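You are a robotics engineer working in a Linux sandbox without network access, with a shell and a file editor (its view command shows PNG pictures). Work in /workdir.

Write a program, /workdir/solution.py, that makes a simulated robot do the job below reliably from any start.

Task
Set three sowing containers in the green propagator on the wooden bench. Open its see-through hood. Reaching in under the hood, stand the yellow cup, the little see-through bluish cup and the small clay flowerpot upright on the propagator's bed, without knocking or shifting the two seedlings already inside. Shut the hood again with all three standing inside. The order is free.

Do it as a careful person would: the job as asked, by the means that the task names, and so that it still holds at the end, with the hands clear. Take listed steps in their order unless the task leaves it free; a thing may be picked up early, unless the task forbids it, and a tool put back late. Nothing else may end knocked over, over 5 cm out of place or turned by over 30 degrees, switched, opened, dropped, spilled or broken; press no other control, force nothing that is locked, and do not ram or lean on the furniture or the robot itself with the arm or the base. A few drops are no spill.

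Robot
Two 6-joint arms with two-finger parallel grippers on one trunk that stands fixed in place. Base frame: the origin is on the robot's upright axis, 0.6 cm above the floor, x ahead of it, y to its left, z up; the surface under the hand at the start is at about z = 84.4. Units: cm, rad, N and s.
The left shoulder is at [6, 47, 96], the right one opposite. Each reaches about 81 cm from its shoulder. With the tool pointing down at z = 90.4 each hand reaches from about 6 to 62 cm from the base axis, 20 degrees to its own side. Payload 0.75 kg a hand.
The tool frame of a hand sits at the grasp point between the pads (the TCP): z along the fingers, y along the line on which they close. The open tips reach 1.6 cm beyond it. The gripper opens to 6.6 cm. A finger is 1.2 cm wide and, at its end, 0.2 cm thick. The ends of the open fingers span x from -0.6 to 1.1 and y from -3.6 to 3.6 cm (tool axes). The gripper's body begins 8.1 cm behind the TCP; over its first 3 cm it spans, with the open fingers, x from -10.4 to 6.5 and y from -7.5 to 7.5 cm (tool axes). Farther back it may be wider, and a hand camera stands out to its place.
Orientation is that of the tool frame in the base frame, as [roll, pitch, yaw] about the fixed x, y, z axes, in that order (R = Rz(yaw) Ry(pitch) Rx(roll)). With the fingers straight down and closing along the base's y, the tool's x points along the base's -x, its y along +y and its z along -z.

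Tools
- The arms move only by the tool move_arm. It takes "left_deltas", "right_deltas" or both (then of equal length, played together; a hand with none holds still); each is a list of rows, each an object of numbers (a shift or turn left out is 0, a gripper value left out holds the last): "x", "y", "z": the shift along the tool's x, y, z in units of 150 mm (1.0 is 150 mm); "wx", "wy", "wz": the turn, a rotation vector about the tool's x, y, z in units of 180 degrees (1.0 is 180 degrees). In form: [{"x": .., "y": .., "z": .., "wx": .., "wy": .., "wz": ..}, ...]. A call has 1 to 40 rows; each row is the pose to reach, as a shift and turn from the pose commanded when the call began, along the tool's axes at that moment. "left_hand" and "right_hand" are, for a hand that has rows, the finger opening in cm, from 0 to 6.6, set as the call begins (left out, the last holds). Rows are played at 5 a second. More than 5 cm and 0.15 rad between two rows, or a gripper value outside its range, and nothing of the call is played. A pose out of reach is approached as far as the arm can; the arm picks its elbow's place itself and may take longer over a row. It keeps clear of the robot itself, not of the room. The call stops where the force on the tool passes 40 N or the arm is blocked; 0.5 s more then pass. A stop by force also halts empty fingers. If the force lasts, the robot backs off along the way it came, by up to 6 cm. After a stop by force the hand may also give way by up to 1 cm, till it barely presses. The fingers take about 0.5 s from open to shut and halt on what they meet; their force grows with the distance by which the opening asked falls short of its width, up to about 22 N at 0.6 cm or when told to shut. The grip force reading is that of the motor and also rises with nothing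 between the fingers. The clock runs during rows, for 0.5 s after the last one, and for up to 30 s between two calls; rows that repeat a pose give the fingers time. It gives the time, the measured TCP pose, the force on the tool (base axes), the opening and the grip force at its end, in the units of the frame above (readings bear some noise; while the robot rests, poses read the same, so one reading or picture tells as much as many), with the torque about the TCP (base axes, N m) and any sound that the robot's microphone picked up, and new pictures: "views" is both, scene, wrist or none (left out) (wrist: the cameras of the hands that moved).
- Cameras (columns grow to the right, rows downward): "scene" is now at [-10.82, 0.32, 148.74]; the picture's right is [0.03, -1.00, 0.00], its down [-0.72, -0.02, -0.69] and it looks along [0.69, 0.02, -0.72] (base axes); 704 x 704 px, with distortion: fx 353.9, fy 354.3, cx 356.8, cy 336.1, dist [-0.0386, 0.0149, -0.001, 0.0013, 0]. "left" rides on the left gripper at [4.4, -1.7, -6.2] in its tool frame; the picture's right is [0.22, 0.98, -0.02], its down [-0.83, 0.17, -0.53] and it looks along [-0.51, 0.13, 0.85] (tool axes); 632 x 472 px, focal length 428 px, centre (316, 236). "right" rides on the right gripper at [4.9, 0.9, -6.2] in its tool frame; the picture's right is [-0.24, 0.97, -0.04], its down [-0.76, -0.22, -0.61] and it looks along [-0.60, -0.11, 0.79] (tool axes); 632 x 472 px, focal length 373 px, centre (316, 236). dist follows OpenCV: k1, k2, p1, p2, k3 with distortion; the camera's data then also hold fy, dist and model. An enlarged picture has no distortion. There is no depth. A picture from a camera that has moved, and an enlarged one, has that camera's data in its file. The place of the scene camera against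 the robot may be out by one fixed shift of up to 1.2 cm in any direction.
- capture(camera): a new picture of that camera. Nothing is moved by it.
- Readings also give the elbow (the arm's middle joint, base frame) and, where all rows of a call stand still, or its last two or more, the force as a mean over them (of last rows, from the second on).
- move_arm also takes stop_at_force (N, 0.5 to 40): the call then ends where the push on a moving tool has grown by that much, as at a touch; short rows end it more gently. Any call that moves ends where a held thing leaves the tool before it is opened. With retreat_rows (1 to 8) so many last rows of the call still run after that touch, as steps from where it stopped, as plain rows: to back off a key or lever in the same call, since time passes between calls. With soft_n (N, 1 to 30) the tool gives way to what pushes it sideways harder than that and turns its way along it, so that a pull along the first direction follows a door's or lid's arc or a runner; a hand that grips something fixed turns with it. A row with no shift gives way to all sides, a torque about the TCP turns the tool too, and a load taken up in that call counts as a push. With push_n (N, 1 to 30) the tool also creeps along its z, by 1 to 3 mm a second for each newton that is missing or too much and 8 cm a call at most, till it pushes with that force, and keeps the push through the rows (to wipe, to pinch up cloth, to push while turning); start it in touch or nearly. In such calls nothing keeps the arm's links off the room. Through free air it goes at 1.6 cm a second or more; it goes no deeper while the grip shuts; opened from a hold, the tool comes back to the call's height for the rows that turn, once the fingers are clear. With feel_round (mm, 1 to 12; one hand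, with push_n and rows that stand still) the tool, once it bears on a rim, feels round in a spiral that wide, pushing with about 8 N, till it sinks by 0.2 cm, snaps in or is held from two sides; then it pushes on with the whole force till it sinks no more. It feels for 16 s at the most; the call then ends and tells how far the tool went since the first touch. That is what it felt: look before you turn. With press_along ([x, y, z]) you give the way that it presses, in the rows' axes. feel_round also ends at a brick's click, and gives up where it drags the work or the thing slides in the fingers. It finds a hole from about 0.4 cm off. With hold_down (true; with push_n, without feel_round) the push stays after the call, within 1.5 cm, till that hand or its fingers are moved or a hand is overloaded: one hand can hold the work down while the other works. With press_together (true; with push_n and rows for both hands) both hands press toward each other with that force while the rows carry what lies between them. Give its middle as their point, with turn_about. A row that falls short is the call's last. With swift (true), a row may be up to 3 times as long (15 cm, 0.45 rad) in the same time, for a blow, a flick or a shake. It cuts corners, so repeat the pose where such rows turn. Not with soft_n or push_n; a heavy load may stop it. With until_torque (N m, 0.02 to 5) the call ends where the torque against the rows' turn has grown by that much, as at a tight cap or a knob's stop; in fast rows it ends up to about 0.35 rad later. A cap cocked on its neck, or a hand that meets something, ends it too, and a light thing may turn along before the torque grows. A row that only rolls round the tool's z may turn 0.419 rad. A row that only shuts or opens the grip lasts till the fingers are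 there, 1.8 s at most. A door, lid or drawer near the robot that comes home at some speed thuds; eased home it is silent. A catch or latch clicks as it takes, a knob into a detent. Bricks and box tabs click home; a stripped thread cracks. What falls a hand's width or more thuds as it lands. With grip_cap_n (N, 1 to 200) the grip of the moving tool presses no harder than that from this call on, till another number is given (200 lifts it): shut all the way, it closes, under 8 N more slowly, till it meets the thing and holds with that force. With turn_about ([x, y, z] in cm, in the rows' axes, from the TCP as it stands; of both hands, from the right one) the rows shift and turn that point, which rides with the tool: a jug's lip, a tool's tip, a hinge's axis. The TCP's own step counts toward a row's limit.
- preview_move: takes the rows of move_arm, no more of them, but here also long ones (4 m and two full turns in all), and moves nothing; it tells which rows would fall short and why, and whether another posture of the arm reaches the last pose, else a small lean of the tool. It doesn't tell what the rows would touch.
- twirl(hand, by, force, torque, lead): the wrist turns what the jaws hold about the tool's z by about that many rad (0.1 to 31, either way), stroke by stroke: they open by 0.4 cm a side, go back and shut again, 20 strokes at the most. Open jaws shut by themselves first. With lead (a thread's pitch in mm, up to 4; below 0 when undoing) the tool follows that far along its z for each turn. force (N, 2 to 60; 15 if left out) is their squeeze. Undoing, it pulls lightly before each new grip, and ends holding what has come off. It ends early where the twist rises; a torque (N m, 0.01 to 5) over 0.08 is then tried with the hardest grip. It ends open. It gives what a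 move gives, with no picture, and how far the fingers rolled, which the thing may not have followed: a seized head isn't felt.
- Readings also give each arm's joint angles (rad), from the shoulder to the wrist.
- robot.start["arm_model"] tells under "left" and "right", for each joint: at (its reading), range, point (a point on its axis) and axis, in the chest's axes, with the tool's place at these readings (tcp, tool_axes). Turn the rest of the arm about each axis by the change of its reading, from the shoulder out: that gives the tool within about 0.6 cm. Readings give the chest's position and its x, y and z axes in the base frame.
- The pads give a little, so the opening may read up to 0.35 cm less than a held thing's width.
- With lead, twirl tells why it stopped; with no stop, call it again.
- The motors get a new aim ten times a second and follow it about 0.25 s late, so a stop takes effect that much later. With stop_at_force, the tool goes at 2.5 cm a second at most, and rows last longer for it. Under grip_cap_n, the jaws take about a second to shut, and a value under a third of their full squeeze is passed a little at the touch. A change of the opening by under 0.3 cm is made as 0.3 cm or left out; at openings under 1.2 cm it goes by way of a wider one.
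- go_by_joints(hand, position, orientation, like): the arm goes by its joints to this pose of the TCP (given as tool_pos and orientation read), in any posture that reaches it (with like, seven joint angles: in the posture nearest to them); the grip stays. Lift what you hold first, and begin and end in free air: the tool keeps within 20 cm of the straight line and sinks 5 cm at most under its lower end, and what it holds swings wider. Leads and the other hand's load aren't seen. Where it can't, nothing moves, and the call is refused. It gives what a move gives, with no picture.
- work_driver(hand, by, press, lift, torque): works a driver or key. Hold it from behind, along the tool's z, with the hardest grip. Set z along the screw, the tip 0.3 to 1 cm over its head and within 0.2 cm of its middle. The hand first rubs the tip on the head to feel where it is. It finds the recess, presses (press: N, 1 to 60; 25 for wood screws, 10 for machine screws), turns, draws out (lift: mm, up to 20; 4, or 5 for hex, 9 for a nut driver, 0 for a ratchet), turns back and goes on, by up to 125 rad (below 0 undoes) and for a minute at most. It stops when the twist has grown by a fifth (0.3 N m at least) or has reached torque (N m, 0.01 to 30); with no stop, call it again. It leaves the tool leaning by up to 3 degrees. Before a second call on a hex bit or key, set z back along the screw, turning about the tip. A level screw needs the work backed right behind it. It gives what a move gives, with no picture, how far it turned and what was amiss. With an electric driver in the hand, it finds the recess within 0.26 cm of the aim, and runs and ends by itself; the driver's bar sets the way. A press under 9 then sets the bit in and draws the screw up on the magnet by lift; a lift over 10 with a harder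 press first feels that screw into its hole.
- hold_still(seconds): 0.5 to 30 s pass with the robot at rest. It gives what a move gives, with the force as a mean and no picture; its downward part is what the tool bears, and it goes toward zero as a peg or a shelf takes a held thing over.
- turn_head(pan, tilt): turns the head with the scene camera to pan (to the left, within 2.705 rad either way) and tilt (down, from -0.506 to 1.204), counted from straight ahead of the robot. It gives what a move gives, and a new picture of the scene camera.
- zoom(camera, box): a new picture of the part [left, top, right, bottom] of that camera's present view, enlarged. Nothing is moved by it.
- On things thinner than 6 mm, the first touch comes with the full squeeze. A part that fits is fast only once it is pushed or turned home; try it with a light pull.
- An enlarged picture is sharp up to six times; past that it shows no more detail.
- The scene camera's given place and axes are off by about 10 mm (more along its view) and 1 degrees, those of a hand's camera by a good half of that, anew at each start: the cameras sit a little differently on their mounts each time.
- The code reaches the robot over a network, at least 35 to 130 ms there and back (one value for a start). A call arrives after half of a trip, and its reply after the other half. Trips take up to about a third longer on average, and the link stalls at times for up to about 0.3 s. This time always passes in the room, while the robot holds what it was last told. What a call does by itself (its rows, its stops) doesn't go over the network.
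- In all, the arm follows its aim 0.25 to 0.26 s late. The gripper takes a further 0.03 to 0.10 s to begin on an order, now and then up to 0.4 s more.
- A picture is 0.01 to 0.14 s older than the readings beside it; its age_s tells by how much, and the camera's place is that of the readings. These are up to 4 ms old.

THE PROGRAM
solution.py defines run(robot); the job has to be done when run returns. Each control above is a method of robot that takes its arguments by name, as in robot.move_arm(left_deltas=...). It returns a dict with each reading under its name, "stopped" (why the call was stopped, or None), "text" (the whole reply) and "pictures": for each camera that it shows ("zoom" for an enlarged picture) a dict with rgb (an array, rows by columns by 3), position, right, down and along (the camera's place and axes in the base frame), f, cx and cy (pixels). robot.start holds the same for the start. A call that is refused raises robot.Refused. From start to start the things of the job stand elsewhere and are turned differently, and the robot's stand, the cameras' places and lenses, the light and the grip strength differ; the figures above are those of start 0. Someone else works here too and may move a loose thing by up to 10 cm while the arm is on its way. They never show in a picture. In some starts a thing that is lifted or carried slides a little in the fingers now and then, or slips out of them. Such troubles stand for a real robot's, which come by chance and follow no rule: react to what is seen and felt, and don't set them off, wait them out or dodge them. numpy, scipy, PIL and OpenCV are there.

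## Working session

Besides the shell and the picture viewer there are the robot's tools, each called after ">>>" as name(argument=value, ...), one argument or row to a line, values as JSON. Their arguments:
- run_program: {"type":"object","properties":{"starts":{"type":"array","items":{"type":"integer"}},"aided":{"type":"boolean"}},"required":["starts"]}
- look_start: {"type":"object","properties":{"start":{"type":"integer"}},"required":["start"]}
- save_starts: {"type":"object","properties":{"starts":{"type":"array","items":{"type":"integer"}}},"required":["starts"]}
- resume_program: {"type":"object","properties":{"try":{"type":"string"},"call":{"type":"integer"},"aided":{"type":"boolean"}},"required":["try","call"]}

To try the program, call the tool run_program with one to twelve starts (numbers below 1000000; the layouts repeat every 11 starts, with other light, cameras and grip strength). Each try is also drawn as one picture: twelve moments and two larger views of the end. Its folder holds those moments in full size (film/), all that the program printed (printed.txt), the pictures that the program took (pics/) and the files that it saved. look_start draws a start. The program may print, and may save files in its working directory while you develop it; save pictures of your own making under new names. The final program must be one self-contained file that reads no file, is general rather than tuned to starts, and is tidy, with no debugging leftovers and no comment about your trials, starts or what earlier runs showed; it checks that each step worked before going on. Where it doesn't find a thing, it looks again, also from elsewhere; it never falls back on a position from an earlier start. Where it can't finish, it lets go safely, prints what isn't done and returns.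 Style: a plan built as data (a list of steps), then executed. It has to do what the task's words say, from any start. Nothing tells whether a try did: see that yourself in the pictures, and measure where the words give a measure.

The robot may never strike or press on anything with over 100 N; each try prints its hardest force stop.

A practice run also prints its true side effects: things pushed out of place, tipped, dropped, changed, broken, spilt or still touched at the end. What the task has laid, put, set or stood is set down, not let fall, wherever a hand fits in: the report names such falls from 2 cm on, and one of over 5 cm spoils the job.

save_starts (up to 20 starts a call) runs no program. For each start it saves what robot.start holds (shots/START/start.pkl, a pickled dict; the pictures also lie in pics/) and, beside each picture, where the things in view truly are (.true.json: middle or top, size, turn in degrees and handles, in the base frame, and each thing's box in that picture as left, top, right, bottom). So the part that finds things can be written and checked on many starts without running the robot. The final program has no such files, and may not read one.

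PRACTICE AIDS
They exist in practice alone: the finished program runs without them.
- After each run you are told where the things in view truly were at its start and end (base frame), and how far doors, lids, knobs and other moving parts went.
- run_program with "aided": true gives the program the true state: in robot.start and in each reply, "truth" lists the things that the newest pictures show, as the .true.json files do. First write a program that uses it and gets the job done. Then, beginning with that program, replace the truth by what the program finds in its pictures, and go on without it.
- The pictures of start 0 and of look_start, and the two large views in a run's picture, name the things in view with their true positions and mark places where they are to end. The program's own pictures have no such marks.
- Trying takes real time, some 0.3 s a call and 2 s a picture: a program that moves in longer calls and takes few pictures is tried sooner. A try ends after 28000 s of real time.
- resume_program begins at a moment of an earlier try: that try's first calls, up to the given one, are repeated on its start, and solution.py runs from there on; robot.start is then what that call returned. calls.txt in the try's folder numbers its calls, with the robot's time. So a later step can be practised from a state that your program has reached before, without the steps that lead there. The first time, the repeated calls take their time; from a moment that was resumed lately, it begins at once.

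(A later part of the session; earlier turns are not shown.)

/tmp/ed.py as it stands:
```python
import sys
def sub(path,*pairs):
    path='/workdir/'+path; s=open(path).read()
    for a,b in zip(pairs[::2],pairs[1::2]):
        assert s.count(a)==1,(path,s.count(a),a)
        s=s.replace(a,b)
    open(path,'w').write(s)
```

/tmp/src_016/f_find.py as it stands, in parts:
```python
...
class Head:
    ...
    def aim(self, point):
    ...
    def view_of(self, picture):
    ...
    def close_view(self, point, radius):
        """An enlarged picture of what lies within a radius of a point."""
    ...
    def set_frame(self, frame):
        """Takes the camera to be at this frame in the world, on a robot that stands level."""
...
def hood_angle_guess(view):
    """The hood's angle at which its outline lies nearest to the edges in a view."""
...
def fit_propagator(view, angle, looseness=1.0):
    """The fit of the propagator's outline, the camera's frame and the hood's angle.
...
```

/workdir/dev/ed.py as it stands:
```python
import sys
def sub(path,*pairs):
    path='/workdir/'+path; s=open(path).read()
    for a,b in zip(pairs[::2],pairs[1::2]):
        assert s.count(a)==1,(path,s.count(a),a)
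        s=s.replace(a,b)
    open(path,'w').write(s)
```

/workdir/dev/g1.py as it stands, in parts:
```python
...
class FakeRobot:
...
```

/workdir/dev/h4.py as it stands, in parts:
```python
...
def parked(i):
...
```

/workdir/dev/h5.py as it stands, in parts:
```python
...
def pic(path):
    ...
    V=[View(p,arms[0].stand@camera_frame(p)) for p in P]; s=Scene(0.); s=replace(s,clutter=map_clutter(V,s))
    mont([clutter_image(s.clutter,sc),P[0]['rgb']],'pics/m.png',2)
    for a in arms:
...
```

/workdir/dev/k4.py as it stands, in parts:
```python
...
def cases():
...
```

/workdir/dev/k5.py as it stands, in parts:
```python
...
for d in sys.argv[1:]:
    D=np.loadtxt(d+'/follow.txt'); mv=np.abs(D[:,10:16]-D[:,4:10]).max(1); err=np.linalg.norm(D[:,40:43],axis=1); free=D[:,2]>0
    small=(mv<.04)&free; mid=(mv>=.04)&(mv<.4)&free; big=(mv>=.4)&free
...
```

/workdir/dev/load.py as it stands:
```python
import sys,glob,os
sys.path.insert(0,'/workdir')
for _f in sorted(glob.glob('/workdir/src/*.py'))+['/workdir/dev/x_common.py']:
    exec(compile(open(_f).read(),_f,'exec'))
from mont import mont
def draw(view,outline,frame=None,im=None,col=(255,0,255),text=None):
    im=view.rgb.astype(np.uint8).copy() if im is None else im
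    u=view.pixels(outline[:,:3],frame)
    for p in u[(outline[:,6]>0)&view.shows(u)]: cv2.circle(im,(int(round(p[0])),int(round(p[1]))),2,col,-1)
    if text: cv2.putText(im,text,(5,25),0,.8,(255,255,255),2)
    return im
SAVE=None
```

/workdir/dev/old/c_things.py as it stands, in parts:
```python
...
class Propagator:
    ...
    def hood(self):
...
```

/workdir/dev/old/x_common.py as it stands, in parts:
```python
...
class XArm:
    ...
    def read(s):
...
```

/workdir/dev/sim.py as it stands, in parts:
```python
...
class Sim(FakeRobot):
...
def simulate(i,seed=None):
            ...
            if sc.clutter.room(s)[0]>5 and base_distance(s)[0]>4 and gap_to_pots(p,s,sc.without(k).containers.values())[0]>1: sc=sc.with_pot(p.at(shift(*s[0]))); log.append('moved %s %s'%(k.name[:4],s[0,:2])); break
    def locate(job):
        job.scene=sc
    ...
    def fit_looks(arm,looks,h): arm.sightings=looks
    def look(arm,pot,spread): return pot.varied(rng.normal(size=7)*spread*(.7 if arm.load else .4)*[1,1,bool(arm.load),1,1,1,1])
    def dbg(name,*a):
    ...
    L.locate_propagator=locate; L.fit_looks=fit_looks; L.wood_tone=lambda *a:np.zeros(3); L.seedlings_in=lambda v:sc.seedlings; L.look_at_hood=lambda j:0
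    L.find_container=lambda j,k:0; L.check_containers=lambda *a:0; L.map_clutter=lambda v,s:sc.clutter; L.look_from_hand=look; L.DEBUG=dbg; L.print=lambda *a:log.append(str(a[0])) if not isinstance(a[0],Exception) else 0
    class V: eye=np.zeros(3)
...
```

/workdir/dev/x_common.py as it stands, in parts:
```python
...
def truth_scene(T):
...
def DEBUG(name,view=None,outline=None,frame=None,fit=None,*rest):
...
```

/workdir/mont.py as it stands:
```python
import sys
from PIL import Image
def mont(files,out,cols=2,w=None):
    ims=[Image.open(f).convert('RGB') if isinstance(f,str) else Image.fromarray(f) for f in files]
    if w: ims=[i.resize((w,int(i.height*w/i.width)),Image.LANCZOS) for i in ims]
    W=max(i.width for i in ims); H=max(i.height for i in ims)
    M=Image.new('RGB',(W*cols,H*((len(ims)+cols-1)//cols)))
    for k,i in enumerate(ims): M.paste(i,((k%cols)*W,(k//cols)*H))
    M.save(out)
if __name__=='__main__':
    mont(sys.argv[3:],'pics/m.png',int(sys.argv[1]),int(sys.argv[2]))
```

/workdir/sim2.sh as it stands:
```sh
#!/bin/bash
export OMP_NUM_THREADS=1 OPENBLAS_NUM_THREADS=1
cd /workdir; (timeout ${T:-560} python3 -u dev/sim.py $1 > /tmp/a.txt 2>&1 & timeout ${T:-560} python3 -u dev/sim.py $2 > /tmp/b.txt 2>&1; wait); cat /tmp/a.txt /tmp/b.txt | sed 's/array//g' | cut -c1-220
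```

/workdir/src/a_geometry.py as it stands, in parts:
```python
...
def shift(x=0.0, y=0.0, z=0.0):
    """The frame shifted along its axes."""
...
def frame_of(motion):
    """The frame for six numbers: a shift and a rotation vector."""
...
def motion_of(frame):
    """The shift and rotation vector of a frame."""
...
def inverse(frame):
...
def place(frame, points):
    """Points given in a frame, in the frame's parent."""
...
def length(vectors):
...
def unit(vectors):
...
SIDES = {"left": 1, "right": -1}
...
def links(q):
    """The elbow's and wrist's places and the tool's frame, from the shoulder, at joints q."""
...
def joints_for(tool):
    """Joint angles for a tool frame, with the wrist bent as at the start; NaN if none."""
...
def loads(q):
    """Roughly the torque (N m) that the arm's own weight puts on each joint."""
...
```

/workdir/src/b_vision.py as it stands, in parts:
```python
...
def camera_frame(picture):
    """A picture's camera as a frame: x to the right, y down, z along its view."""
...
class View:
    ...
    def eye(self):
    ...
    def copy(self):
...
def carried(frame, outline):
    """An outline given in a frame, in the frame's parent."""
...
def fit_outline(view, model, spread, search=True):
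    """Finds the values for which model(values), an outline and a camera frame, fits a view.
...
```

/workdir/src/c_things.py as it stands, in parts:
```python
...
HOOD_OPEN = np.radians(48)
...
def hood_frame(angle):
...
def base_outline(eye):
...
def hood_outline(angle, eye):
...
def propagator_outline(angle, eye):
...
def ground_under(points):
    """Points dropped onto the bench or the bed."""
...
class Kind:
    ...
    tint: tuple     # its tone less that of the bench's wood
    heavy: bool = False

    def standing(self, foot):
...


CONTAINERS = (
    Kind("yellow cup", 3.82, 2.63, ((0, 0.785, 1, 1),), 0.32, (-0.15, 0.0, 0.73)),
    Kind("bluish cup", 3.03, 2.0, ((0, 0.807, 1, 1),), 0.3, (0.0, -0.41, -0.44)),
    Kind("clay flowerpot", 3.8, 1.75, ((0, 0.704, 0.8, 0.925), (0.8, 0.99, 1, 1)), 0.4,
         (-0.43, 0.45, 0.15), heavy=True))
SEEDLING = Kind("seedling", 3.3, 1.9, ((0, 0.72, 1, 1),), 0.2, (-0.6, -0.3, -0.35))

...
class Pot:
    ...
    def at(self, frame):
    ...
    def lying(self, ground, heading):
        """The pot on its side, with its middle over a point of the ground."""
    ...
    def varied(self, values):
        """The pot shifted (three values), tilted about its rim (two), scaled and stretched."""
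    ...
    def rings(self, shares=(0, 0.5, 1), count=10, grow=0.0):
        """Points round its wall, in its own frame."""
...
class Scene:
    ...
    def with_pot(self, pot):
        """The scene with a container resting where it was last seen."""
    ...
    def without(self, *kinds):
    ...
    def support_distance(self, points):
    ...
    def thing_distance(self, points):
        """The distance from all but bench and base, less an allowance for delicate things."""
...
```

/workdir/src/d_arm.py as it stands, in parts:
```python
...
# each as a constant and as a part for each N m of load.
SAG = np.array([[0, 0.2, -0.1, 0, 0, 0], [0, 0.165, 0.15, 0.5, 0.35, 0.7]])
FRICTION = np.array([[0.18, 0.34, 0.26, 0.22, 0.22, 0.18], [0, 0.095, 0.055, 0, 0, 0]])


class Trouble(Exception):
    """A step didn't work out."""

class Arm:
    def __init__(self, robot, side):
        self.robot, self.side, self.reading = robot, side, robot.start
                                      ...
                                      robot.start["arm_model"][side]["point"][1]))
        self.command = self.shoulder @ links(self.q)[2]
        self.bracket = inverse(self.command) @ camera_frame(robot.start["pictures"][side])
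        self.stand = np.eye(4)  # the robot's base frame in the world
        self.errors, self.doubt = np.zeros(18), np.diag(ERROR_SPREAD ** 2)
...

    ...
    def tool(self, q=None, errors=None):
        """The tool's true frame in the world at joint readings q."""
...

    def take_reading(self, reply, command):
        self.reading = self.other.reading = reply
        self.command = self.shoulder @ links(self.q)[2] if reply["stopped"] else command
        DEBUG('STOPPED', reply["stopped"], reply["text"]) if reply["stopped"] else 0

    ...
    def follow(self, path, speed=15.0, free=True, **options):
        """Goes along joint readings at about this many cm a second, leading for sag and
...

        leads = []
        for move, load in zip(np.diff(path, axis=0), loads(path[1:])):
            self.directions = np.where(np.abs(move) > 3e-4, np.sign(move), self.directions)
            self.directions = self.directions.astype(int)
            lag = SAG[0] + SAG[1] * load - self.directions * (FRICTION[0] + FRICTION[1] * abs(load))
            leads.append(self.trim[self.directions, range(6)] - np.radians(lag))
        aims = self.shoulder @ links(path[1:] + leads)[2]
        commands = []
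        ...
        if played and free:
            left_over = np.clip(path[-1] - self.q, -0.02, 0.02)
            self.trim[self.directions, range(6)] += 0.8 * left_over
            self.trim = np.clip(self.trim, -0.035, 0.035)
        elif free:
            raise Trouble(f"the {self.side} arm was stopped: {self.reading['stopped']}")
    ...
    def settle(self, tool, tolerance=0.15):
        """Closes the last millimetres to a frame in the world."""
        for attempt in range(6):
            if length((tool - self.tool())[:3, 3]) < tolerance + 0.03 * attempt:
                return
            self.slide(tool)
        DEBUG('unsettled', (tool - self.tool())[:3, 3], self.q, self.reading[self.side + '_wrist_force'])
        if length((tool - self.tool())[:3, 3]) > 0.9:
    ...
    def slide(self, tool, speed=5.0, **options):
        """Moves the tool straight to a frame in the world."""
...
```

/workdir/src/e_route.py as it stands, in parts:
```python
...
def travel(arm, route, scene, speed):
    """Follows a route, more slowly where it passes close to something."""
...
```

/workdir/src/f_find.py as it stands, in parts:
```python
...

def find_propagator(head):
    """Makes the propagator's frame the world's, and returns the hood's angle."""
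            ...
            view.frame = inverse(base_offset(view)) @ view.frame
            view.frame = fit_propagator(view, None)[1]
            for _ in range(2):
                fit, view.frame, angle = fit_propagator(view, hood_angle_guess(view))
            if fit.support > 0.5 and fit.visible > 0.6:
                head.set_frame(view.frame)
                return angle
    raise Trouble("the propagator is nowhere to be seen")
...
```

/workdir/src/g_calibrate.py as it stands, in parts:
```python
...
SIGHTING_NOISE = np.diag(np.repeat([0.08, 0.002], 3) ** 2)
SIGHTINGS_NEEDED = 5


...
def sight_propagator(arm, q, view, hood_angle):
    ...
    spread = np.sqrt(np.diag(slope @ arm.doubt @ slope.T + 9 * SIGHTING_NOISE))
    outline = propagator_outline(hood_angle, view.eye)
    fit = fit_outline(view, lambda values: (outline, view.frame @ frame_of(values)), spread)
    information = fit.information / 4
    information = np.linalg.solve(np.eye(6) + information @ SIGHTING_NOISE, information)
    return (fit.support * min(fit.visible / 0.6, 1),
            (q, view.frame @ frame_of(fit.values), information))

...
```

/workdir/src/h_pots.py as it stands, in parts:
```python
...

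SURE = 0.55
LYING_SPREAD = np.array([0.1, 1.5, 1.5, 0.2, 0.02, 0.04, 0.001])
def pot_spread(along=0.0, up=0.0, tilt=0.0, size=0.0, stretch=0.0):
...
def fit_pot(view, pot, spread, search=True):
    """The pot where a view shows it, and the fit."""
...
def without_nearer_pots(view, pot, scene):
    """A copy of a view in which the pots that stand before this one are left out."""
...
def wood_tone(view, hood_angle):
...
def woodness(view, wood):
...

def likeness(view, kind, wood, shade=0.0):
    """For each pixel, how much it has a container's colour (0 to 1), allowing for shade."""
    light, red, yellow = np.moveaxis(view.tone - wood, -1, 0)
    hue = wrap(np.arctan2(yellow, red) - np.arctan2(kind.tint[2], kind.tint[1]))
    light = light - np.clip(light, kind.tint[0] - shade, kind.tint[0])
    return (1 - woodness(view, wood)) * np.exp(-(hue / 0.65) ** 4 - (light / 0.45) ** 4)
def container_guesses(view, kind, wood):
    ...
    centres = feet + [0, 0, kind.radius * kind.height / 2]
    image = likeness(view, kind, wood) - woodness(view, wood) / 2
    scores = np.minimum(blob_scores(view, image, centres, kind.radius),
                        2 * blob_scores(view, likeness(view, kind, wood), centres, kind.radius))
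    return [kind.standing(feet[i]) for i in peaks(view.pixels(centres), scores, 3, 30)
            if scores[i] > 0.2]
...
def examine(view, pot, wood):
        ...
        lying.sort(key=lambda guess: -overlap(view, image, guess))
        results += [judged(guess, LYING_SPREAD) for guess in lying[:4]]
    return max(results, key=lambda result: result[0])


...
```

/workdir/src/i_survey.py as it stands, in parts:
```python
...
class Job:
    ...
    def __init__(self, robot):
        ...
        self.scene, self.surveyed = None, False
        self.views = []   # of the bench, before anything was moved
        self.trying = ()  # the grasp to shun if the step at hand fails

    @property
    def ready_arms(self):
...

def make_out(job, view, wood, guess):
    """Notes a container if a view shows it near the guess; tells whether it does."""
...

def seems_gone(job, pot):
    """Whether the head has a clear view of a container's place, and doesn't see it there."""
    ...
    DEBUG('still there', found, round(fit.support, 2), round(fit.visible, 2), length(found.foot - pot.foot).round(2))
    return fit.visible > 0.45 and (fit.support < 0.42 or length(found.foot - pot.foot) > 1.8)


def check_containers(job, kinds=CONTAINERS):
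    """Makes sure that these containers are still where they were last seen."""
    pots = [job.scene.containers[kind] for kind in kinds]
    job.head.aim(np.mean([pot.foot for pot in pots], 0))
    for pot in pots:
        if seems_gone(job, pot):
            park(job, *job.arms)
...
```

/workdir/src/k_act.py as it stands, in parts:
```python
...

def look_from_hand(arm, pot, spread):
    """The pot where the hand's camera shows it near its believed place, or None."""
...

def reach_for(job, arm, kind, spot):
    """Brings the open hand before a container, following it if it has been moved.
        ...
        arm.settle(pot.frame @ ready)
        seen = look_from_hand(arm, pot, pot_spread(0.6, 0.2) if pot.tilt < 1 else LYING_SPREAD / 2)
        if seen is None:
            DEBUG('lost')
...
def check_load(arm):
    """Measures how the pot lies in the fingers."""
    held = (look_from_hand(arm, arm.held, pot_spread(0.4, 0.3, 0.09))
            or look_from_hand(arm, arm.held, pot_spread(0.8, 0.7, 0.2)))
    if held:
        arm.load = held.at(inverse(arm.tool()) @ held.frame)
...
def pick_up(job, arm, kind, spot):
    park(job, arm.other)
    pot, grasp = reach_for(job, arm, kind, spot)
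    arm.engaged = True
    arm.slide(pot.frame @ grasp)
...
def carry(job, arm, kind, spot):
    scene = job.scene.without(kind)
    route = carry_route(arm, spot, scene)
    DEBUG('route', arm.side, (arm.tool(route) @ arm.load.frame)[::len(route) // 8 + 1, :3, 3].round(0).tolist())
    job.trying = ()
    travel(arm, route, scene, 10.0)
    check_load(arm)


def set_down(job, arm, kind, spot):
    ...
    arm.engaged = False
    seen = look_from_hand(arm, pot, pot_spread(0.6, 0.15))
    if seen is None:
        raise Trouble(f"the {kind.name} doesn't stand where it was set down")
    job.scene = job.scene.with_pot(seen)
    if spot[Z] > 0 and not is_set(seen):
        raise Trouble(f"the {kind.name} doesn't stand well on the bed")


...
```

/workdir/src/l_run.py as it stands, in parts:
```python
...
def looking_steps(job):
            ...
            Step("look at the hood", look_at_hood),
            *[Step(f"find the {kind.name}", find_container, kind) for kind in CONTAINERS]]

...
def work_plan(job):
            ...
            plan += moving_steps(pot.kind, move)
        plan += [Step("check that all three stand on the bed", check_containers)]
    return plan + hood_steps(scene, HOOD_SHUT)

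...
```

```bash
cd /workdir; cat > dev/k6.py <<'EOF'
from load import *
import matplotlib; matplotlib.use('Agg'); import matplotlib.pyplot as plt
fig,ax=plt.subplots(2,3,figsize=(15,9))
for d in sys.argv[1:]:
    D=np.loadtxt(d+'/follow.txt'); D=D[D[:,2]>0]; tgt,q,lead,dr=D[:,10:16],D[:,16:22],D[:,22:28],D[:,28:34]; mv=np.abs(q-D[:,4:10]); L=loads(q)
    lag=np.degrees(q-tgt-lead)
    for j,a in enumerate(ax.flat):
        x=L[:,j] if j in(1,2,3,4) else np.arange(len(q))
        a.scatter(x,lag[:,j],c=np.where(dr[:,j]>0,'r','b'),s=np.where(mv[:,j]>.02,25,np.where(mv[:,j]>.0015,6,.5)),alpha=.6); a.set_title(str(j))
for j,a in enumerate(ax.flat):
    x=np.linspace(*a.get_xlim(),30); l=x if j in(1,2,3,4) else 0*x
    for s,c in((1,'r'),(-1,'b')): a.plot(x,SAG[0,j]+SAG[1,j]*l-s*(FRICTION[0,j]+FRICTION[1,j]*abs(l)),c)
plt.tight_layout(); plt.savefig('pics/m.png',dpi=85)
EOF
python3 dev/k6.py runs/019_start{12,14,15,20,21}
```

```text
Traceback (most recent call last):
  File "/workdir/dev/k6.py", line 2, in <module>
    import matplotlib; matplotlib.use('Agg'); import matplotlib.pyplot as plt
    ^^^^^^^^^^^^^^^^^
ModuleNotFoundError: No module named 'matplotlib'
```

View /workdir/pics/m.png

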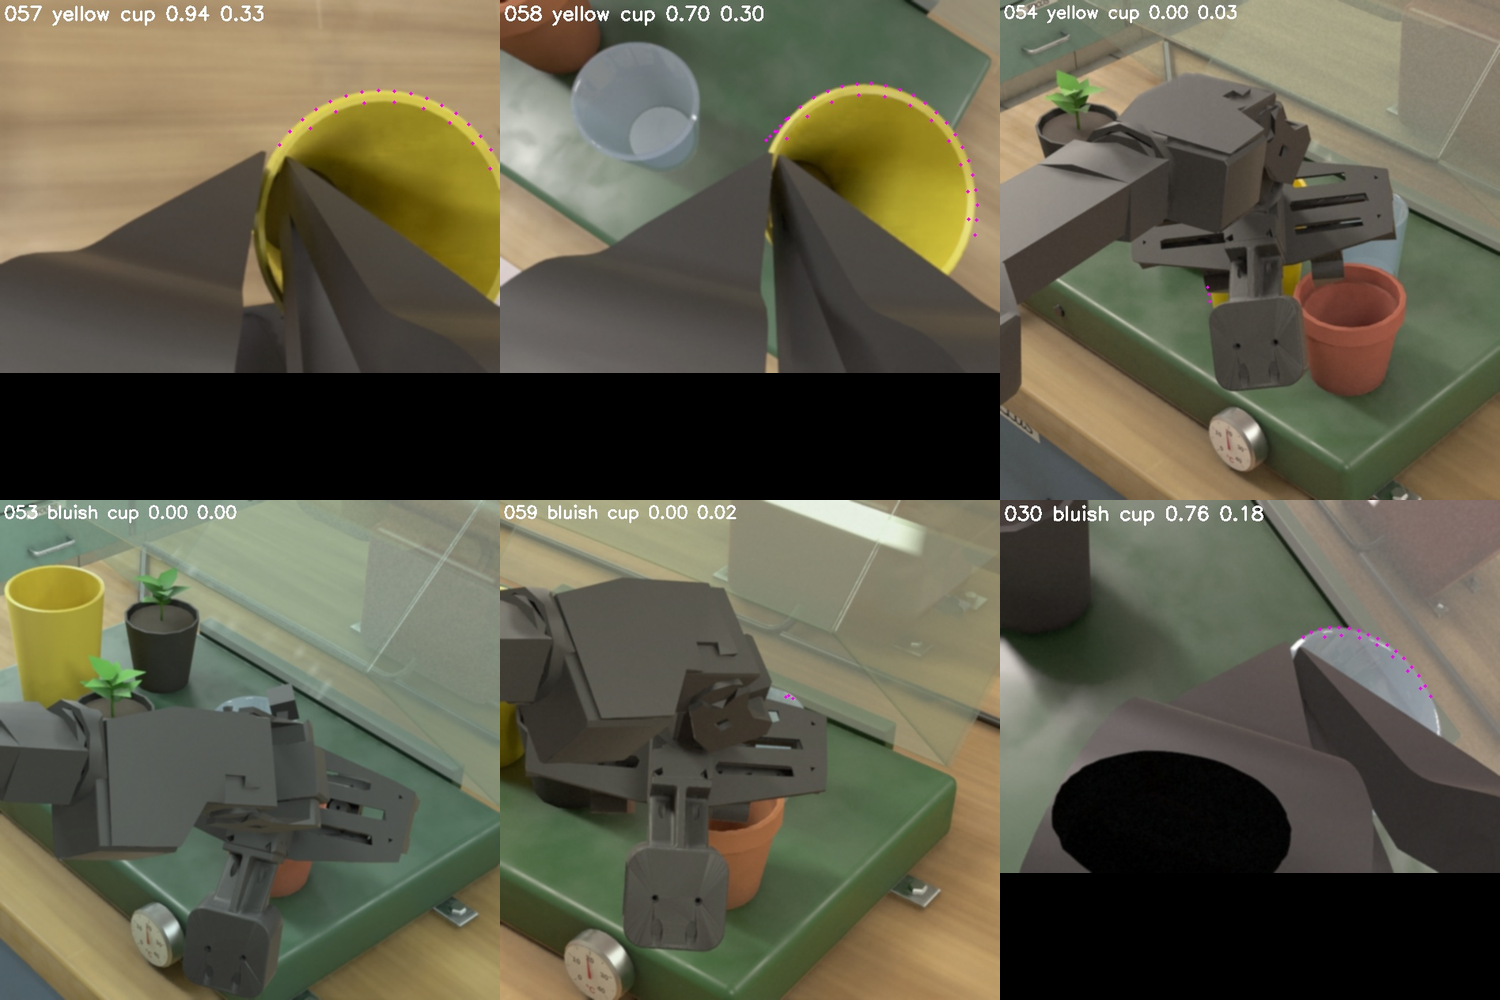

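```bash
cd /workdir; cat > dev/k6.py <<'EOF'
from load import *
rows=[]
for d in sys.argv[1:]:
    D=np.loadtxt(d+'/follow.txt'); D=D[(D[:,2]>0)&(D[:,1]>0)]; tgt,q,lead,dr=D[:,10:16],D[:,16:22],D[:,22:28],D[:,28:34]; mv=np.abs(q-D[:,4:10]); L=loads(q)
    res=np.degrees(q-tgt-lead)-(SAG[0]+SAG[1]*L-dr*(FRICTION[0]+FRICTION[1]*abs(L))); ims=[]
    for j in range(5):
        im=np.full((170,270,3),255,np.uint8); im[85]=0; im[[35,135]]=200; im[:,0]=0; im[0]=100
        for i in range(len(q)): cv2.circle(im,(5+int(i*260/len(q)),int(85-50*np.clip(res[i,j],-1.6,1.6))),3 if mv[i,j]>.02 else 2 if mv[i,j]>.0015 else 1,(0,0,255) if dr[i,j]>0 else (255,0,0),-1)
        ims.append(im)
    rows.append(np.hstack(ims))
cv2.imwrite('pics/m.png',np.vstack(rows))
EOF
python3 dev/k6.py runs/019_start{12,14,15,20,21}
```

```text
(no output)
```

View /workdir/pics/m.png

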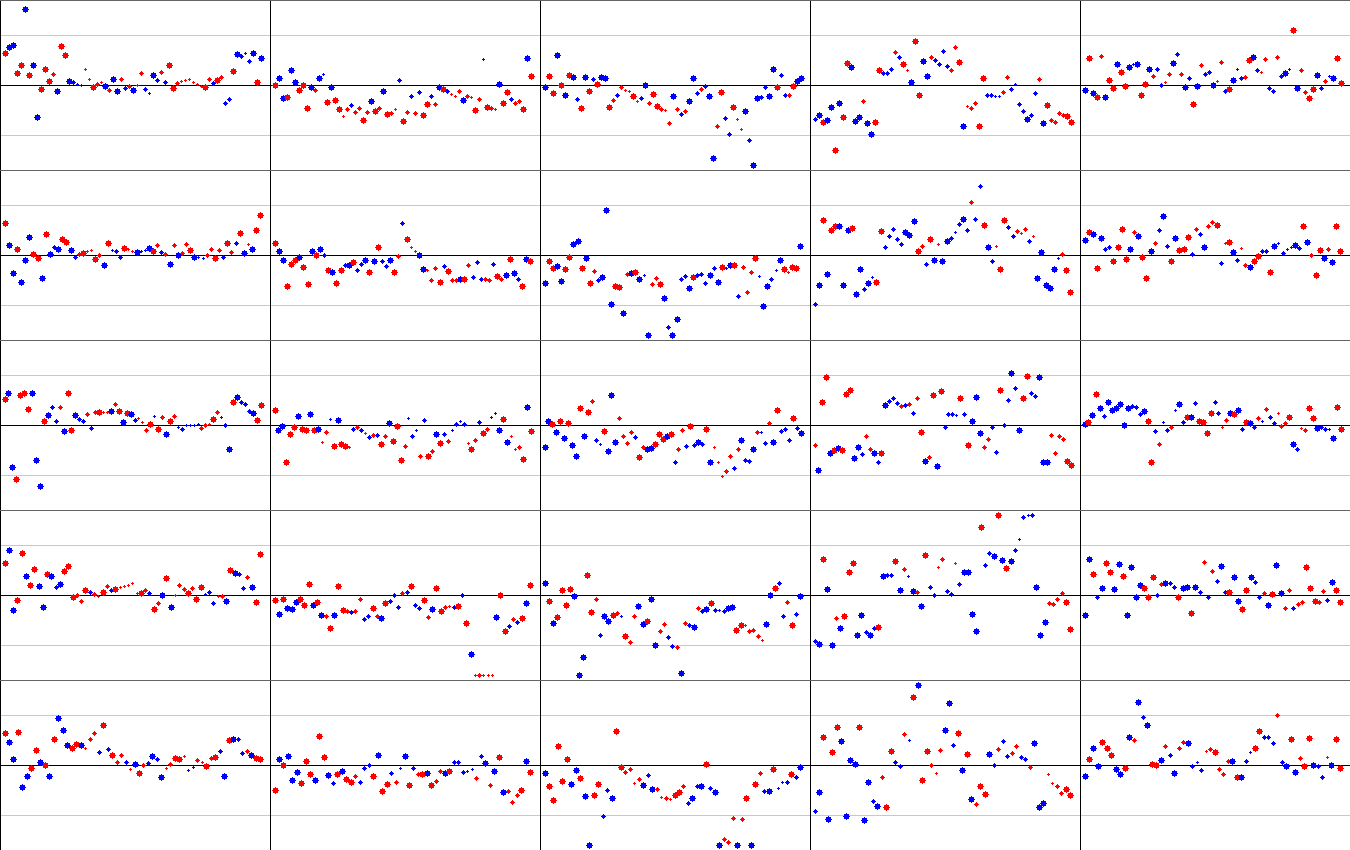

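```bash
cd /workdir; cat > dev/k7.py <<'EOF'
from g1 import *
from scipy.optimize import least_squares
sets=[]
for d in sys.argv[1:]:
  for side in ('left','right'):
    D=np.loadtxt(d+'/follow.txt'); D=D[(D[:,2]>0)&(D[:,1]==SIDES[side])&(D[:,12]>.7)]
    if len(D)<25: continue
    a=Arm(FakeRobot(int(d.split('start')[1])%66),side); sets.append((D,links(a.q)[2],d[-7:]+side[0],a.reading[side+'_tool_pos'],a.reading[side+'_orientation'],a.q))
def res(D,T0,e,P):
    tgt,q,lead,dr=D[:,10:16],D[:,16:22],D[:,22:28],D[:,28:34]; L=loads(q); mv=np.abs(q-D[:,4:10])
    c=joints_for(T0@frame_of(e)@inverse(T0)@links(tgt+lead)[2])
    return np.nan_to_num(np.degrees(q-c)-(P[0]+P[1]*L-dr*(P[2]+P[3]*abs(L))))*(mv>.0015)
P0=np.r_[SAG,FRICTION]
def f(x): return np.r_[np.concatenate([res(s[0],s[1],x[24+6*i:30+6*i],P0+x[:24].reshape(4,6)).ravel() for i,s in enumerate(sets)]),x[:24]*.5]
x=least_squares(f,np.zeros(24+6*len(sets)),loss='soft_l1',f_scale=.1).x
np.set_printoptions(precision=3); P=P0+x[:24].reshape(4,6); print(P)
for i,s in enumerate(sets):
    e=x[24+6*i:30+6*i]; print(s[2],e,s[3],s[4],s[5],'\n    cmd q',joints_for(s[1]@frame_of(e)),'mad',np.median(abs(res(s[0],s[1],0*e,P0)),0),np.median(abs(res(s[0],s[1],e,P)),0))
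EOF
python3 dev/k7.py runs/019_start{11,12,14,15,20,21}
```

```text
[[-0.     0.199  0.046  0.013 -0.016  0.04 ]
 [ 0.     0.167  0.079  0.637  0.273  1.408]
 [ 0.146  0.471  0.307  0.133  0.176  0.12 ]
 [ 0.     0.086  0.022  0.005  0.089  0.048]]
start11r [ 0.106 -0.016 -0.322  0.    -0.012  0.001] [30.01, -46.94, 115.78] [3.14, -0.007, 3.14] [ 0.    -0.337  1.587  0.002  1.899  0.002] 
    cmd q [-0.001 -0.345  1.582  0.002  1.899  0.002] mad [0.232 0.197 0.383 0.507 0.199 0.31 ] [0.13  0.217 0.278 0.097 0.161 0.196]
start12l [ 0.115 -0.035 -0.289  0.    -0.013 -0.   ] [30.01, 47.06, 115.73] [-3.142, -0.008, -3.142] [ 0.002 -0.337  1.588 -0.     1.899  0.003] 
    cmd q [ 0.001 -0.345  1.585 -0.     1.898  0.001] mad [0.106 0.285 0.203 0.458 0.175 0.303] [0.063 0.071 0.093 0.123 0.099 0.118]
start14l [ 0.095 -0.003 -0.308 -0.001 -0.013 -0.001] [30.02, 47.01, 115.77] [3.14, -0.007, -3.14] [-0.002 -0.337  1.587  0.002  1.899 -0.002] 
    cmd q [-0.003 -0.345  1.583  0.003  1.898 -0.004] mad [0.089 0.236 0.402 0.453 0.154 0.28 ] [0.043 0.089 0.138 0.08  0.128 0.163]
start15l [ 0.084  0.016 -0.223 -0.002 -0.012 -0.001] [30.01, 47.07, 115.76] [-3.14, -0.007, -3.141] [ 0.002 -0.337  1.587 -0.002  1.899  0.003] 
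    cmd q [ 0.001 -0.345  1.586 -0.     1.896  0.002] mad [0.172 0.127 0.301 0.521 0.142 0.276] [0.089 0.066 0.138 0.124 0.089 0.17 ]
start20l [ 0.107  0.01  -0.313  0.    -0.013 -0.002] [30.03, 47.0, 115.71] [3.14, -0.009, 3.141] [-0.002 -0.335  1.588  0.002  1.899 -0.   ] 
    cmd q [-0.002 -0.343  1.584  0.002  1.898 -0.001] mad [0.132 0.259 0.408 0.462 0.156 0.182] [0.09  0.116 0.177 0.107 0.208 0.157]
start21l [ 0.064  0.028 -0.32  -0.001 -0.014 -0.001] [30.02, 46.97, 115.79] [-3.142, -0.007, -3.141] [-0.002 -0.337  1.587 -0.     1.901 -0.002] 
    cmd q [-0.002 -0.344  1.582  0.001  1.899 -0.003] mad [0.189 0.182 0.432 0.426 0.194 0.297] [0.084 0.129 0.145 0.14  0.106 0.216]
```

```bash
cd /workdir; python3 - <<'EOF'
import sys; sys.path.insert(0,'/workdir/dev')
from ed import sub
sub('src/d_arm.py','''SAG = np.array([[0, 0.2, -0.1, 0, 0, 0], [0, 0.165, 0.15, 0.5, 0.35, 0.7]])
FRICTION = np.array([[0.18, 0.34, 0.26, 0.22, 0.22, 0.18], [0, 0.095, 0.055, 0, 0, 0]])
''','''SAG = np.array([[0, 0.2, 0.04, 0, 0, 0], [0, 0.165, 0.08, 0.64, 0.27, 1.4]])
FRICTION = np.array([[0.15, 0.45, 0.3, 0.13, 0.18, 0.12], [0, 0.085, 0.02, 0, 0.08, 0]])
''','''class Arm:
''','''def lag(q, directions=0):
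    """How far joints stay off their command after moving in these directions."""
    load = loads(q)
    return np.radians(SAG[0] + SAG[1] * load - directions * (FRICTION[0] + FRICTION[1] * abs(load)))


class Arm:
''','''        self.command = self.shoulder @ links(self.q)[2]
        self.bracket = inverse(self.command) @ camera_frame(robot.start["pictures"][side])
''','''        self.command = self.resting_command()
        self.bracket = (inverse(self.shoulder @ links(self.q)[2])
                        @ camera_frame(robot.start["pictures"][side]))
''','''    def take_reading(self, reply, command):
        self.reading = self.other.reading = reply
        self.command = self.shoulder @ links(self.q)[2] if''','''    def resting_command(self):
        return self.shoulder @ links(self.q - lag(self.q))[2]

    def take_reading(self, reply, command):
        self.reading = self.other.reading = reply
        self.command = self.resting_command() if''','''        for move, load in zip(np.diff(path, axis=0), loads(path[1:])):
''','''        for move, q in zip(np.diff(path, axis=0), path[1:]):
''','''            lag = SAG[0] + SAG[1] * load - self.directions * (FRICTION[0] + FRICTION[1] * abs(load))
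            leads.append(self.trim[self.directions, range(6)] - np.radians(lag))
''','''            leads.append(self.trim[self.directions, range(6)] - lag(q, self.directions))
''','''            left_over = np.clip(path[-1] - self.q, -0.02, 0.02)
            self.trim[self.directions, range(6)] += 0.8 * left_over
            self.trim = np.clip(self.trim, -0.035, 0.035)
''','''            self.trim *= 0.5 if np.abs(path[-1] - path[0]).max() > 0.4 else 1
            self.trim[self.directions, range(6)] += 0.7 * np.clip(path[-1] - self.q, -0.01, 0.01)
            self.trim = np.clip(self.trim, -0.02, 0.02)
''','''        for attempt in range(6):
            if length((tool - self.tool())[:3, 3]) < tolerance + 0.03 * attempt:
                return
            self.slide(tool)
''','''        trim = self.trim.copy()
        for attempt in range(5):
            if length((tool - self.tool())[:3, 3]) < tolerance + 0.04 * attempt:
                return
            self.slide(tool)
        self.trim = trim
''')
sub('src/f_find.py','''def find_propagator(head):''','''def refit_propagator(view, frame):
    """As fit_propagator, for a camera near this frame and any angle of the hood."""
    view.frame = frame
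    view.frame = fit_propagator(view, hood_angle_guess(view))[1]
    return fit_propagator(view, hood_angle_guess(view))


def find_propagator(head):''','''            view.frame = fit_propagator(view, None)[1]
            for _ in range(2):
                fit, view.frame, angle = fit_propagator(view, hood_angle_guess(view))
            if fit.support > 0.5 and fit.visible > 0.6:
                head.set_frame(view.frame)
''','''            starts = [fit_propagator(view, None)[1],
                      *shift(*np.outer(unit(view.eye), [0, 2.5, -2.5])) @ view.frame]
            fit, frame, angle = max((refit_propagator(view, start) for start in starts),
                                    key=lambda result: result[0].support)
            if fit.support > 0.5 and fit.visible > 0.6:
                head.set_frame(frame)
''')
sub('src/g_calibrate.py','''    outline = propagator_outline(hood_angle, view.eye)
    fit = fit_outline(view, lambda values: (outline, view.frame @ frame_of(values)), spread)
    information = fit.information / 4
    information = np''','''    base, hood = base_outline(view.eye), hood_outline(hood_angle, view.eye)

    def model(values):
        return (np.vstack([base, carried(hood_frame(values[6]), hood)]),
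                view.frame @ frame_of(values[:6]))

    fit = fit_outline(view, model, np.r_[spread, HOOD_DOUBT])
    whole = fit.information / 4
    information = (whole - np.outer(whole[6], whole[6]) / (whole[6, 6] + HOOD_DOUBT ** -2))[:6, :6]
    information = np''','''frame_of(fit.values), information))''','''frame_of(fit.values[:6]), information))''','SIGHTINGS_NEEDED = 5\n','SIGHTINGS_NEEDED, HOOD_DOUBT = 5, 0.012\n')
sub('src/c_things.py','''    heavy: bool = False
''','''    shade: float    # how much darker its inside may be
    heavy: bool = False
''','(-0.15, 0.0, 0.73))','(-0.15, 0.0, 0.73), 0.7)','(0.0, -0.41, -0.44))','(0.0, -0.41, -0.44), 0.15)','(-0.43, 0.45, 0.15), heavy','(-0.43, 0.45, 0.15), 0.7, heavy','(-0.6, -0.3, -0.35))','(-0.6, -0.3, -0.35), 0.0)')
sub('src/h_pots.py','''def likeness(view, kind, wood, shade=0.0):
    """For each pixel, how much it has a container's colour (0 to 1), allowing for shade."""''','''def likeness(view, kind, wood, shaded=True):
    """For each pixel, how much it has a container's colour (0 to 1)."""''','kind.tint[0] - shade,','kind.tint[0] - shaded * kind.shade,',
'''    image = likeness(view, kind, wood) - woodness(view, wood) / 2
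    scores = np.minimum(blob_scores(view, image, centres, kind.radius),
                        2 * blob_scores(view, likeness(view, kind, wood), centres, kind.radius))
''','''    image = (likeness(view, kind, wood) + 2 * likeness(view, kind, wood, shaded=False)) / 3
    scores = np.minimum(blob_scores(view, image - woodness(view, wood) / 2, centres, kind.radius),
                        2 * blob_scores(view, image, centres, kind.radius))
''','SURE = 0.55','SURE, LIKELY = 0.58, 0.42','''        results += [judged(guess, LYING_SPREAD) for guess in lying[:4]]
    return max(results, key=lambda result: result[0])''','''        results += [judged(guess, LYING_SPREAD) for guess in lying[:4]
                    if overlap(view, image, guess) > 0.25]
    return max(results, key=lambda result: result[0] - 0.04 * result[1].tilt)''')
s=open('/workdir/src/i_survey.py').read()
a=s.index('def make_out('); b=s.index('def seems_gone(')
s=s[:a]+'''def search_points(job, kind):
    """Where a container was last seen, if at all, and the points at which to look for it."""
    known = [pot for pot in job.scene.containers.values() if pot.kind == kind]
    return known, [pot.foot for pot in known] + [np.array([5.0, y, 0.0]) for y in (-30, -60, 0)]


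def search_by_head(job, kind):
    """Yields what the head takes for a container, each with how sure that is."""
    known, points = search_points(job, kind)
    for point in points:
        job.head.aim(point)
        view = job.head.view_of(job.head.picture)
        wood = wood_tone(view, job.scene.hood_angle)
        for guess in [] if wood is None else known + container_guesses(view, kind, wood):
            close = job.head.close_view(guess.middle, 11)
            yield examine(without_nearer_pots(close, guess, job.scene), guess, wood)


def search_by_hands(job, kind):
    """Yields what the hands' cameras take for a container, each with how sure that is."""
    known, points = search_points(job, kind)
    for point in points:
        view = overlook(job, point)
        wood = view and wood_tone(view, job.scene.hood_angle)
        for guess in [] if wood is None else known + container_guesses(view, kind, wood):
            yield examine(without_nearer_pots(view, guess, job.scene), guess, wood)


def find_container(job, kind):
    """Looks where it was last seen, then all over, then from the hands."""
    most, best = 0.0, None
    for search, enough in ((search_by_head, (SURE + LIKELY) / 2), (search_by_hands, LIKELY)):
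        for sureness, pot in search(job, kind):
            DEBUG('examined', pot, round(sureness, 2))
            most, best = (sureness, pot) if sureness > most else (most, best)
            if most > SURE:
                break
        park(job, *job.arms)
        if most > enough:
            job.scene = job.scene.with_pot(best)
            return
    raise Trouble(f"the {kind.name} is nowhere to be seen")


'''+s[b:]
open('/workdir/src/i_survey.py','w').write(s)
sub('src/i_survey.py','''    return fit.visible > 0.45 and (fit.support < 0.42 or length(found.foot - pot.foot) > 1.8)
''','''    return fit.visible > 0.45 and (fit.support < 0.42 or length(found.foot - pot.foot) > 1.8)


def look_for_container(job, kind):
    """Finds a container, unless it is still where it was seen to stand on the bed."""
    if kind not in job.confirmed or seems_gone(job, job.scene.containers[kind]):
        job.confirmed.discard(kind)
        find_container(job, kind)
''','''        self.views = []   # of the bench, before anything was moved
        self.trying = ()  # the grasp to shun if the step at hand fails
''','''        self.views = []         # of the bench, before anything was moved
        self.trying = ()        # the grasp to shun if the step at hand fails
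        self.confirmed = set()  # the containers that a hand has seen stand on the bed
''')
sub('src/l_run.py','find_container, kind)','look_for_container, kind)','''        plan += [Step("check that all three stand on the bed", check_containers)]
''','''        plan += [Step("take the hands clear", park, *job.arms),
                 Step("check that all three stand on the bed", check_containers)]
''')
s=open('/workdir/src/k_act.py').read()
a=s.index('def look_from_hand('); b=s.index('def reach_for(')
s=s[:a]+'''def look_from_hand(arm, guesses, spread):
    """The pot where the hand's camera shows it near one of the guesses, or None."""
    view = arm.view()
    fits = [fit_pot(view, guess, spread) for guess in guesses]
    found, fit = fits[np.argmax([fit.support - 0.015 * rank for rank, (_, fit) in enumerate(fits)])]
    agreement = overlap(view, likeness(view, found.kind, arm.wood), found)
    DEBUG('from hand', found, round(fit.support, 2), round(agreement, 2))
    return found if fit.support > 0.42 and fit.support * agreement > 0.27 else None


'''+s[b:]
open('/workdir/src/k_act.py','w').write(s)
sub('src/k_act.py','''        seen = look_from_hand(arm, pot, pot_spread(0.6, 0.2) if pot.tilt < 1 else LYING_SPREAD / 2)
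''','''        spread = pot_spread(0.6, 0.2) if pot.tilt < 1 else LYING_SPREAD / 2
        seen = look_from_hand(arm, [pot], spread)
''','''    """Measures how the pot lies in the fingers."""
    held = (look_from_hand(arm, arm.held, pot_spread(0.4, 0.3, 0.09))
            or look_from_hand(arm, arm.held, pot_spread(0.8, 0.7, 0.2)))
''','''    """Measures how the pot lies in the fingers; it may have slid down or out along them."""
    ways = [np.zeros(3)] + [far * way for far in (0.9, 1.8)
                            for way in (-np.eye(3)[Z], arm.tool()[:3, Z])]
    held = look_from_hand(arm, [arm.held.at(shift(*way) @ arm.held.frame) for way in ways],
                          pot_spread(0.4, 0.3, 0.09))
''','''    seen = look_from_hand(arm, pot, pot_spread(0.6, 0.15))
''','''    seen = look_from_hand(arm, [pot], pot_spread(0.6, 0.15))
''','''    if spot[Z] > 0 and not is_set(seen):
        raise Trouble(f"the {kind.name} doesn't stand well on the bed")
''','''    if is_set(seen):
        job.confirmed.add(kind)
    elif spot[Z] > 0:
        raise Trouble(f"the {kind.name} doesn't stand well on the bed")
''','''    scene = job.scene.without(kind)
    route = carry_route(arm, spot, scene)
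    DEBUG('route', arm.side, (arm.tool(route) @ arm.load.frame)[::len(route) // 8 + 1, :3, 3].round(0).tolist())
    job.trying = ()
    travel(arm, route, scene, 10.0)
    check_load(arm)
''','''    """Carries the pot stretch by stretch, and finds a new way if it slides in the fingers."""
    scene = job.scene.without(kind)
    for _ in range(5):
        route, load = carry_route(arm, spot, scene), arm.load
        DEBUG('route', arm.side, (arm.tool(route) @ arm.load.frame)[::len(route) // 8 + 1, :3, 3].round(0).tolist())
        job.trying = ()
        for stretch in np.array_split(route, min(1 + len(route) // 25, 4)):
            travel(arm, stretch, scene, 10.0)
            check_load(arm)
            if length(arm.load.middle - load.middle) > 0.7:
                break
        if length(arm.held.foot - spot - [0, 0, LIFT]) < 2.5 and stretch[-1, 0] == route[-1, 0]:
            return
    raise Trouble(f"the {kind.name} keeps sliding in the fingers")
''','''    park(job, arm.other)
    pot, grasp''','''    park(job, arm.other)
    job.confirmed.discard(kind)
    pot, grasp''')
sub('dev/sim.py','def look(arm,pot,spread): return pot.varied(rng.normal(size=7)*spread*(.7 if arm.load else .4)','def look(arm,pot,spread): return pot[0].varied(rng.normal(size=7)*spread*(.4 if arm.load else .4)','L.check_containers=lambda *a:0;','L.check_containers=L.seems_gone=lambda *a:0;')
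EOF
cat > dev/k8.py <<'EOF'
from k4 import *
for i,d in cases():
    if d[5:8] not in('012','019') or (len(sys.argv)>1 and str(i) not in sys.argv): continue
    class R(FakeRobot):
        n=0
        def turn_head(s,**k): s.n+=1; return dict(pictures=dict(scene=pic(d+'%03d_scene'%min(4+s.n,6))))
        def zoom(s,**k): return dict(pictures=dict(zoom=pic(d+'007_zoom')))
    job=Job(R(i)); sc,stand=truth_scene(truth(i))
    for a in job.arms: a.reading=dict(a.reading); a.reading[a.side+'_joint angles']=np.insert(parking_joints(a)*a.signs,2,0)
    t=time.time()
    try: a=find_propagator(job.head); print(i,round(np.degrees(a-sc.hood_angle),1),motion_of(job.head.stand@inverse(stand))[:3],round(time.time()-t))
    except Trouble as e: print(i,e)
EOF
python3 dev/k8.py
```

```text
1 -0.2 [-0.16 -0.55  1.04] 6
2 -0.5 [-0.92 -1.5   0.52] 6
3 -0.2 [-0.28  2.12 -0.5 ] 6
31 -0.1 [ 0.    0.28 -0.33] 6
48 -0.0 [-0.54 -0.54  0.64] 7
7 -0.3 [-0.28  0.66 -0.01] 6
11 -0.5 [-1.11  0.92 -0.2 ] 6
12 -0.4 [-0.76 -1.07 -0.31] 6
14 -0.1 [-2.18 -2.26  1.18] 6
15 -0.0 [-0.66  0.01 -0.54] 6
20 -0.0 [-3.15  0.3   1.89] 7
21 -0.1 [-1.35 -0.07  1.7 ] 6
```

```bash
cd /workdir; python3 - <<'EOF'
import sys; sys.path.insert(0,'/workdir/dev')
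from ed import sub
sub('src/k_act.py','''        for stretch in np.array_split(route, min(1 + len(route) // 25, 4)):
            travel(arm, stretch, scene, 10.0)
            check_load(arm)
            if length(arm.load.middle - load.middle) > 0.7:
                break
        if length(arm.held.foot - spot - [0, 0, LIFT]) < 2.5 and stretch[-1, 0] == route[-1, 0]:
            return
''','''        stretches = np.array_split(route, min(1 + len(route) // 25, 4))
        while stretches and length(arm.load.middle - load.middle) < 0.7:
            travel(arm, stretches.pop(0), scene, 10.0)
            check_load(arm)
        if not stretches:
            return
''')
sub('dev/sim.py','''    def locate(job):''','''    if seed is not None and seed>=100:
        sc,stand=truth_scene(truth(i)); log=[]; from h4 import parked; arms=parked(i)[1]
        f='/tmp/plan%d.pkl'%i
        if not os.path.exists(f): pickle.dump([(CONTAINERS.index(p.kind),m.spot) for p,m in choose_moves(arms,list(sc.containers.values()),replace(sc,hood_angle=HOOD_OPEN))],open(f,'wb'))
        M=pickle.load(open(f,'rb')); n=rng.integers(3); sc=replace(sc,hood_angle=HOOD_OPEN)
        for k,s in M[:n]: sc=sc.with_pot(sc.containers[CONTAINERS[k]].at(shift(*s)))
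        k=CONTAINERS[M[n][0]]; p=sc.containers[k]
        while 1:
            g=ground_under(np.array([rng.uniform(-14,12),rng.uniform(-42,-5),0])); l=p.lying(g,rng.uniform(0,6.28)); w=place(l.frame,l.rings())
            if sc.without(k).thing_distance(w).min()>.3 and sc.support_distance(w).min()>-.3 and (g[2]==0 or (abs(g[:2])<[10,18]).all()): break
        sc=sc.with_pot(l); log.append('TROUBLE lying %s #%d %s mouth %.0f'%(k.name[:4],n,g,np.degrees(np.arctan2(l.frame[1,2],l.frame[0,2]))))
    def locate(job):''','''def look(arm,pot,spread): return''','''L.ATTEMPTS=3
    def look(arm,pot,spread): return''')
EOF
T=570 ./sim2.sh "2:100 2:101 5:102 5:103 7:104 7:105 8:106" "9:110 9:111 3:112 4:113 10:114 1:115"
```

```text
== 2 100 robot 130 cpu 3 jumps 0 Not done: the clay flowerpot isn't standing on the bed; the hood isn't shut.
     TROUBLE lying clay #2 [ 6.55 -8.32  5.  ] mouth -112
     TROUBLE the clay flowerpot can't be brought to a free place on the bed
     TROUBLE the clay flowerpot can't be brought to a free place on the bed
     TROUBLE the clay flowerpot can't be brought to a free place on the bed
== 2 101 robot 253 cpu 47 jumps 0 All three stand under the shut hood.
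     TROUBLE lying clay #2 [  1.37 -31.11   0.  ] mouth -28
     arrangement 15.1 15.1
== 5 102 robot 355 cpu 90 jumps 0 All three stand under the shut hood.
     TROUBLE lying blui #0 [ -6.27 -16.66   5.  ] mouth 167
     arrangement 27.2 26.9
== 5 103 robot 327 cpu 89 jumps 0 All three stand under the shut hood.
     TROUBLE lying blui #0 [ -6.48 -17.52   5.  ] mouth -108
     arrangement 26.2 25.9
== 7 104 robot 212 cpu 22 jumps 0 All three stand under the shut hood.
     TROUBLE lying clay #2 [-10.74 -28.12   0.  ] mouth -89
     arrangement 12.7 12.7
== 7 105 robot 123 cpu 48 jumps 0 Not done: the yellow cup isn't standing on the bed; the clay flowerpot isn't standing on the bed; the hood isn't shut.
     TROUBLE lying yell #1 [ -0.83 -27.33   0.  ] mouth 74
     TROUBLE the yellow cup can't be brought to a free place on the bed
     TROUBLE the yellow cup can't be brought to a free place on the bed
     TROUBLE the yellow cup can't be brought to a free place on the bed
== 8 106 robot 209 cpu 18 jumps 0 All three stand under the shut hood.
     TROUBLE lying clay #2 [ -5.53 -34.91   0.  ] mouth 116
     arrangement 6.3 6.3
== 9 110 robot 128 cpu 2 jumps 0 Not done: the yellow cup isn't standing on the bed; the hood isn't shut.
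     TROUBLE lying yell #2 [ -0.94 -33.13   0.  ] mouth -45
     TROUBLE the yellow cup can't be brought to a free place on the bed
     TROUBLE the yellow cup can't be brought to a free place on the bed
     TROUBLE the yellow cup can't be brought to a free place on the bed
== 9 111 robot 347 cpu 58 jumps 0 All three stand under the shut hood.
     TROUBLE lying blui #0 [ -7.58 -34.69   0.  ] mouth 122
     arrangement 27.4 27.2
== 3 112 robot 285 cpu 67 jumps 0 All three stand under the shut hood.
     TROUBLE lying yell #0 [-13.55 -39.15   0.  ] mouth 179
     arrangement 44.0 43.7
== 4 113 robot 285 cpu 89 jumps 0 All three stand under the shut hood.
     TROUBLE lying yell #0 [ -1.09 -35.69   0.  ] mouth 16
     arrangement 38.7 38.4
     narrow route 0.3
== 10 114 robot 205 cpu 17 jumps 0 All three stand under the shut hood.
     TROUBLE lying clay #2 [-11.16 -36.08   0.  ] mouth 4
     arrangement 10.7 10.7
== 1 115 robot 191 cpu 40 jumps 0 All three stand under the shut hood.
     TROUBLE lying clay #2 [  7.35 -41.97   0.  ] mouth 42
     arrangement 13.1 13.1
```

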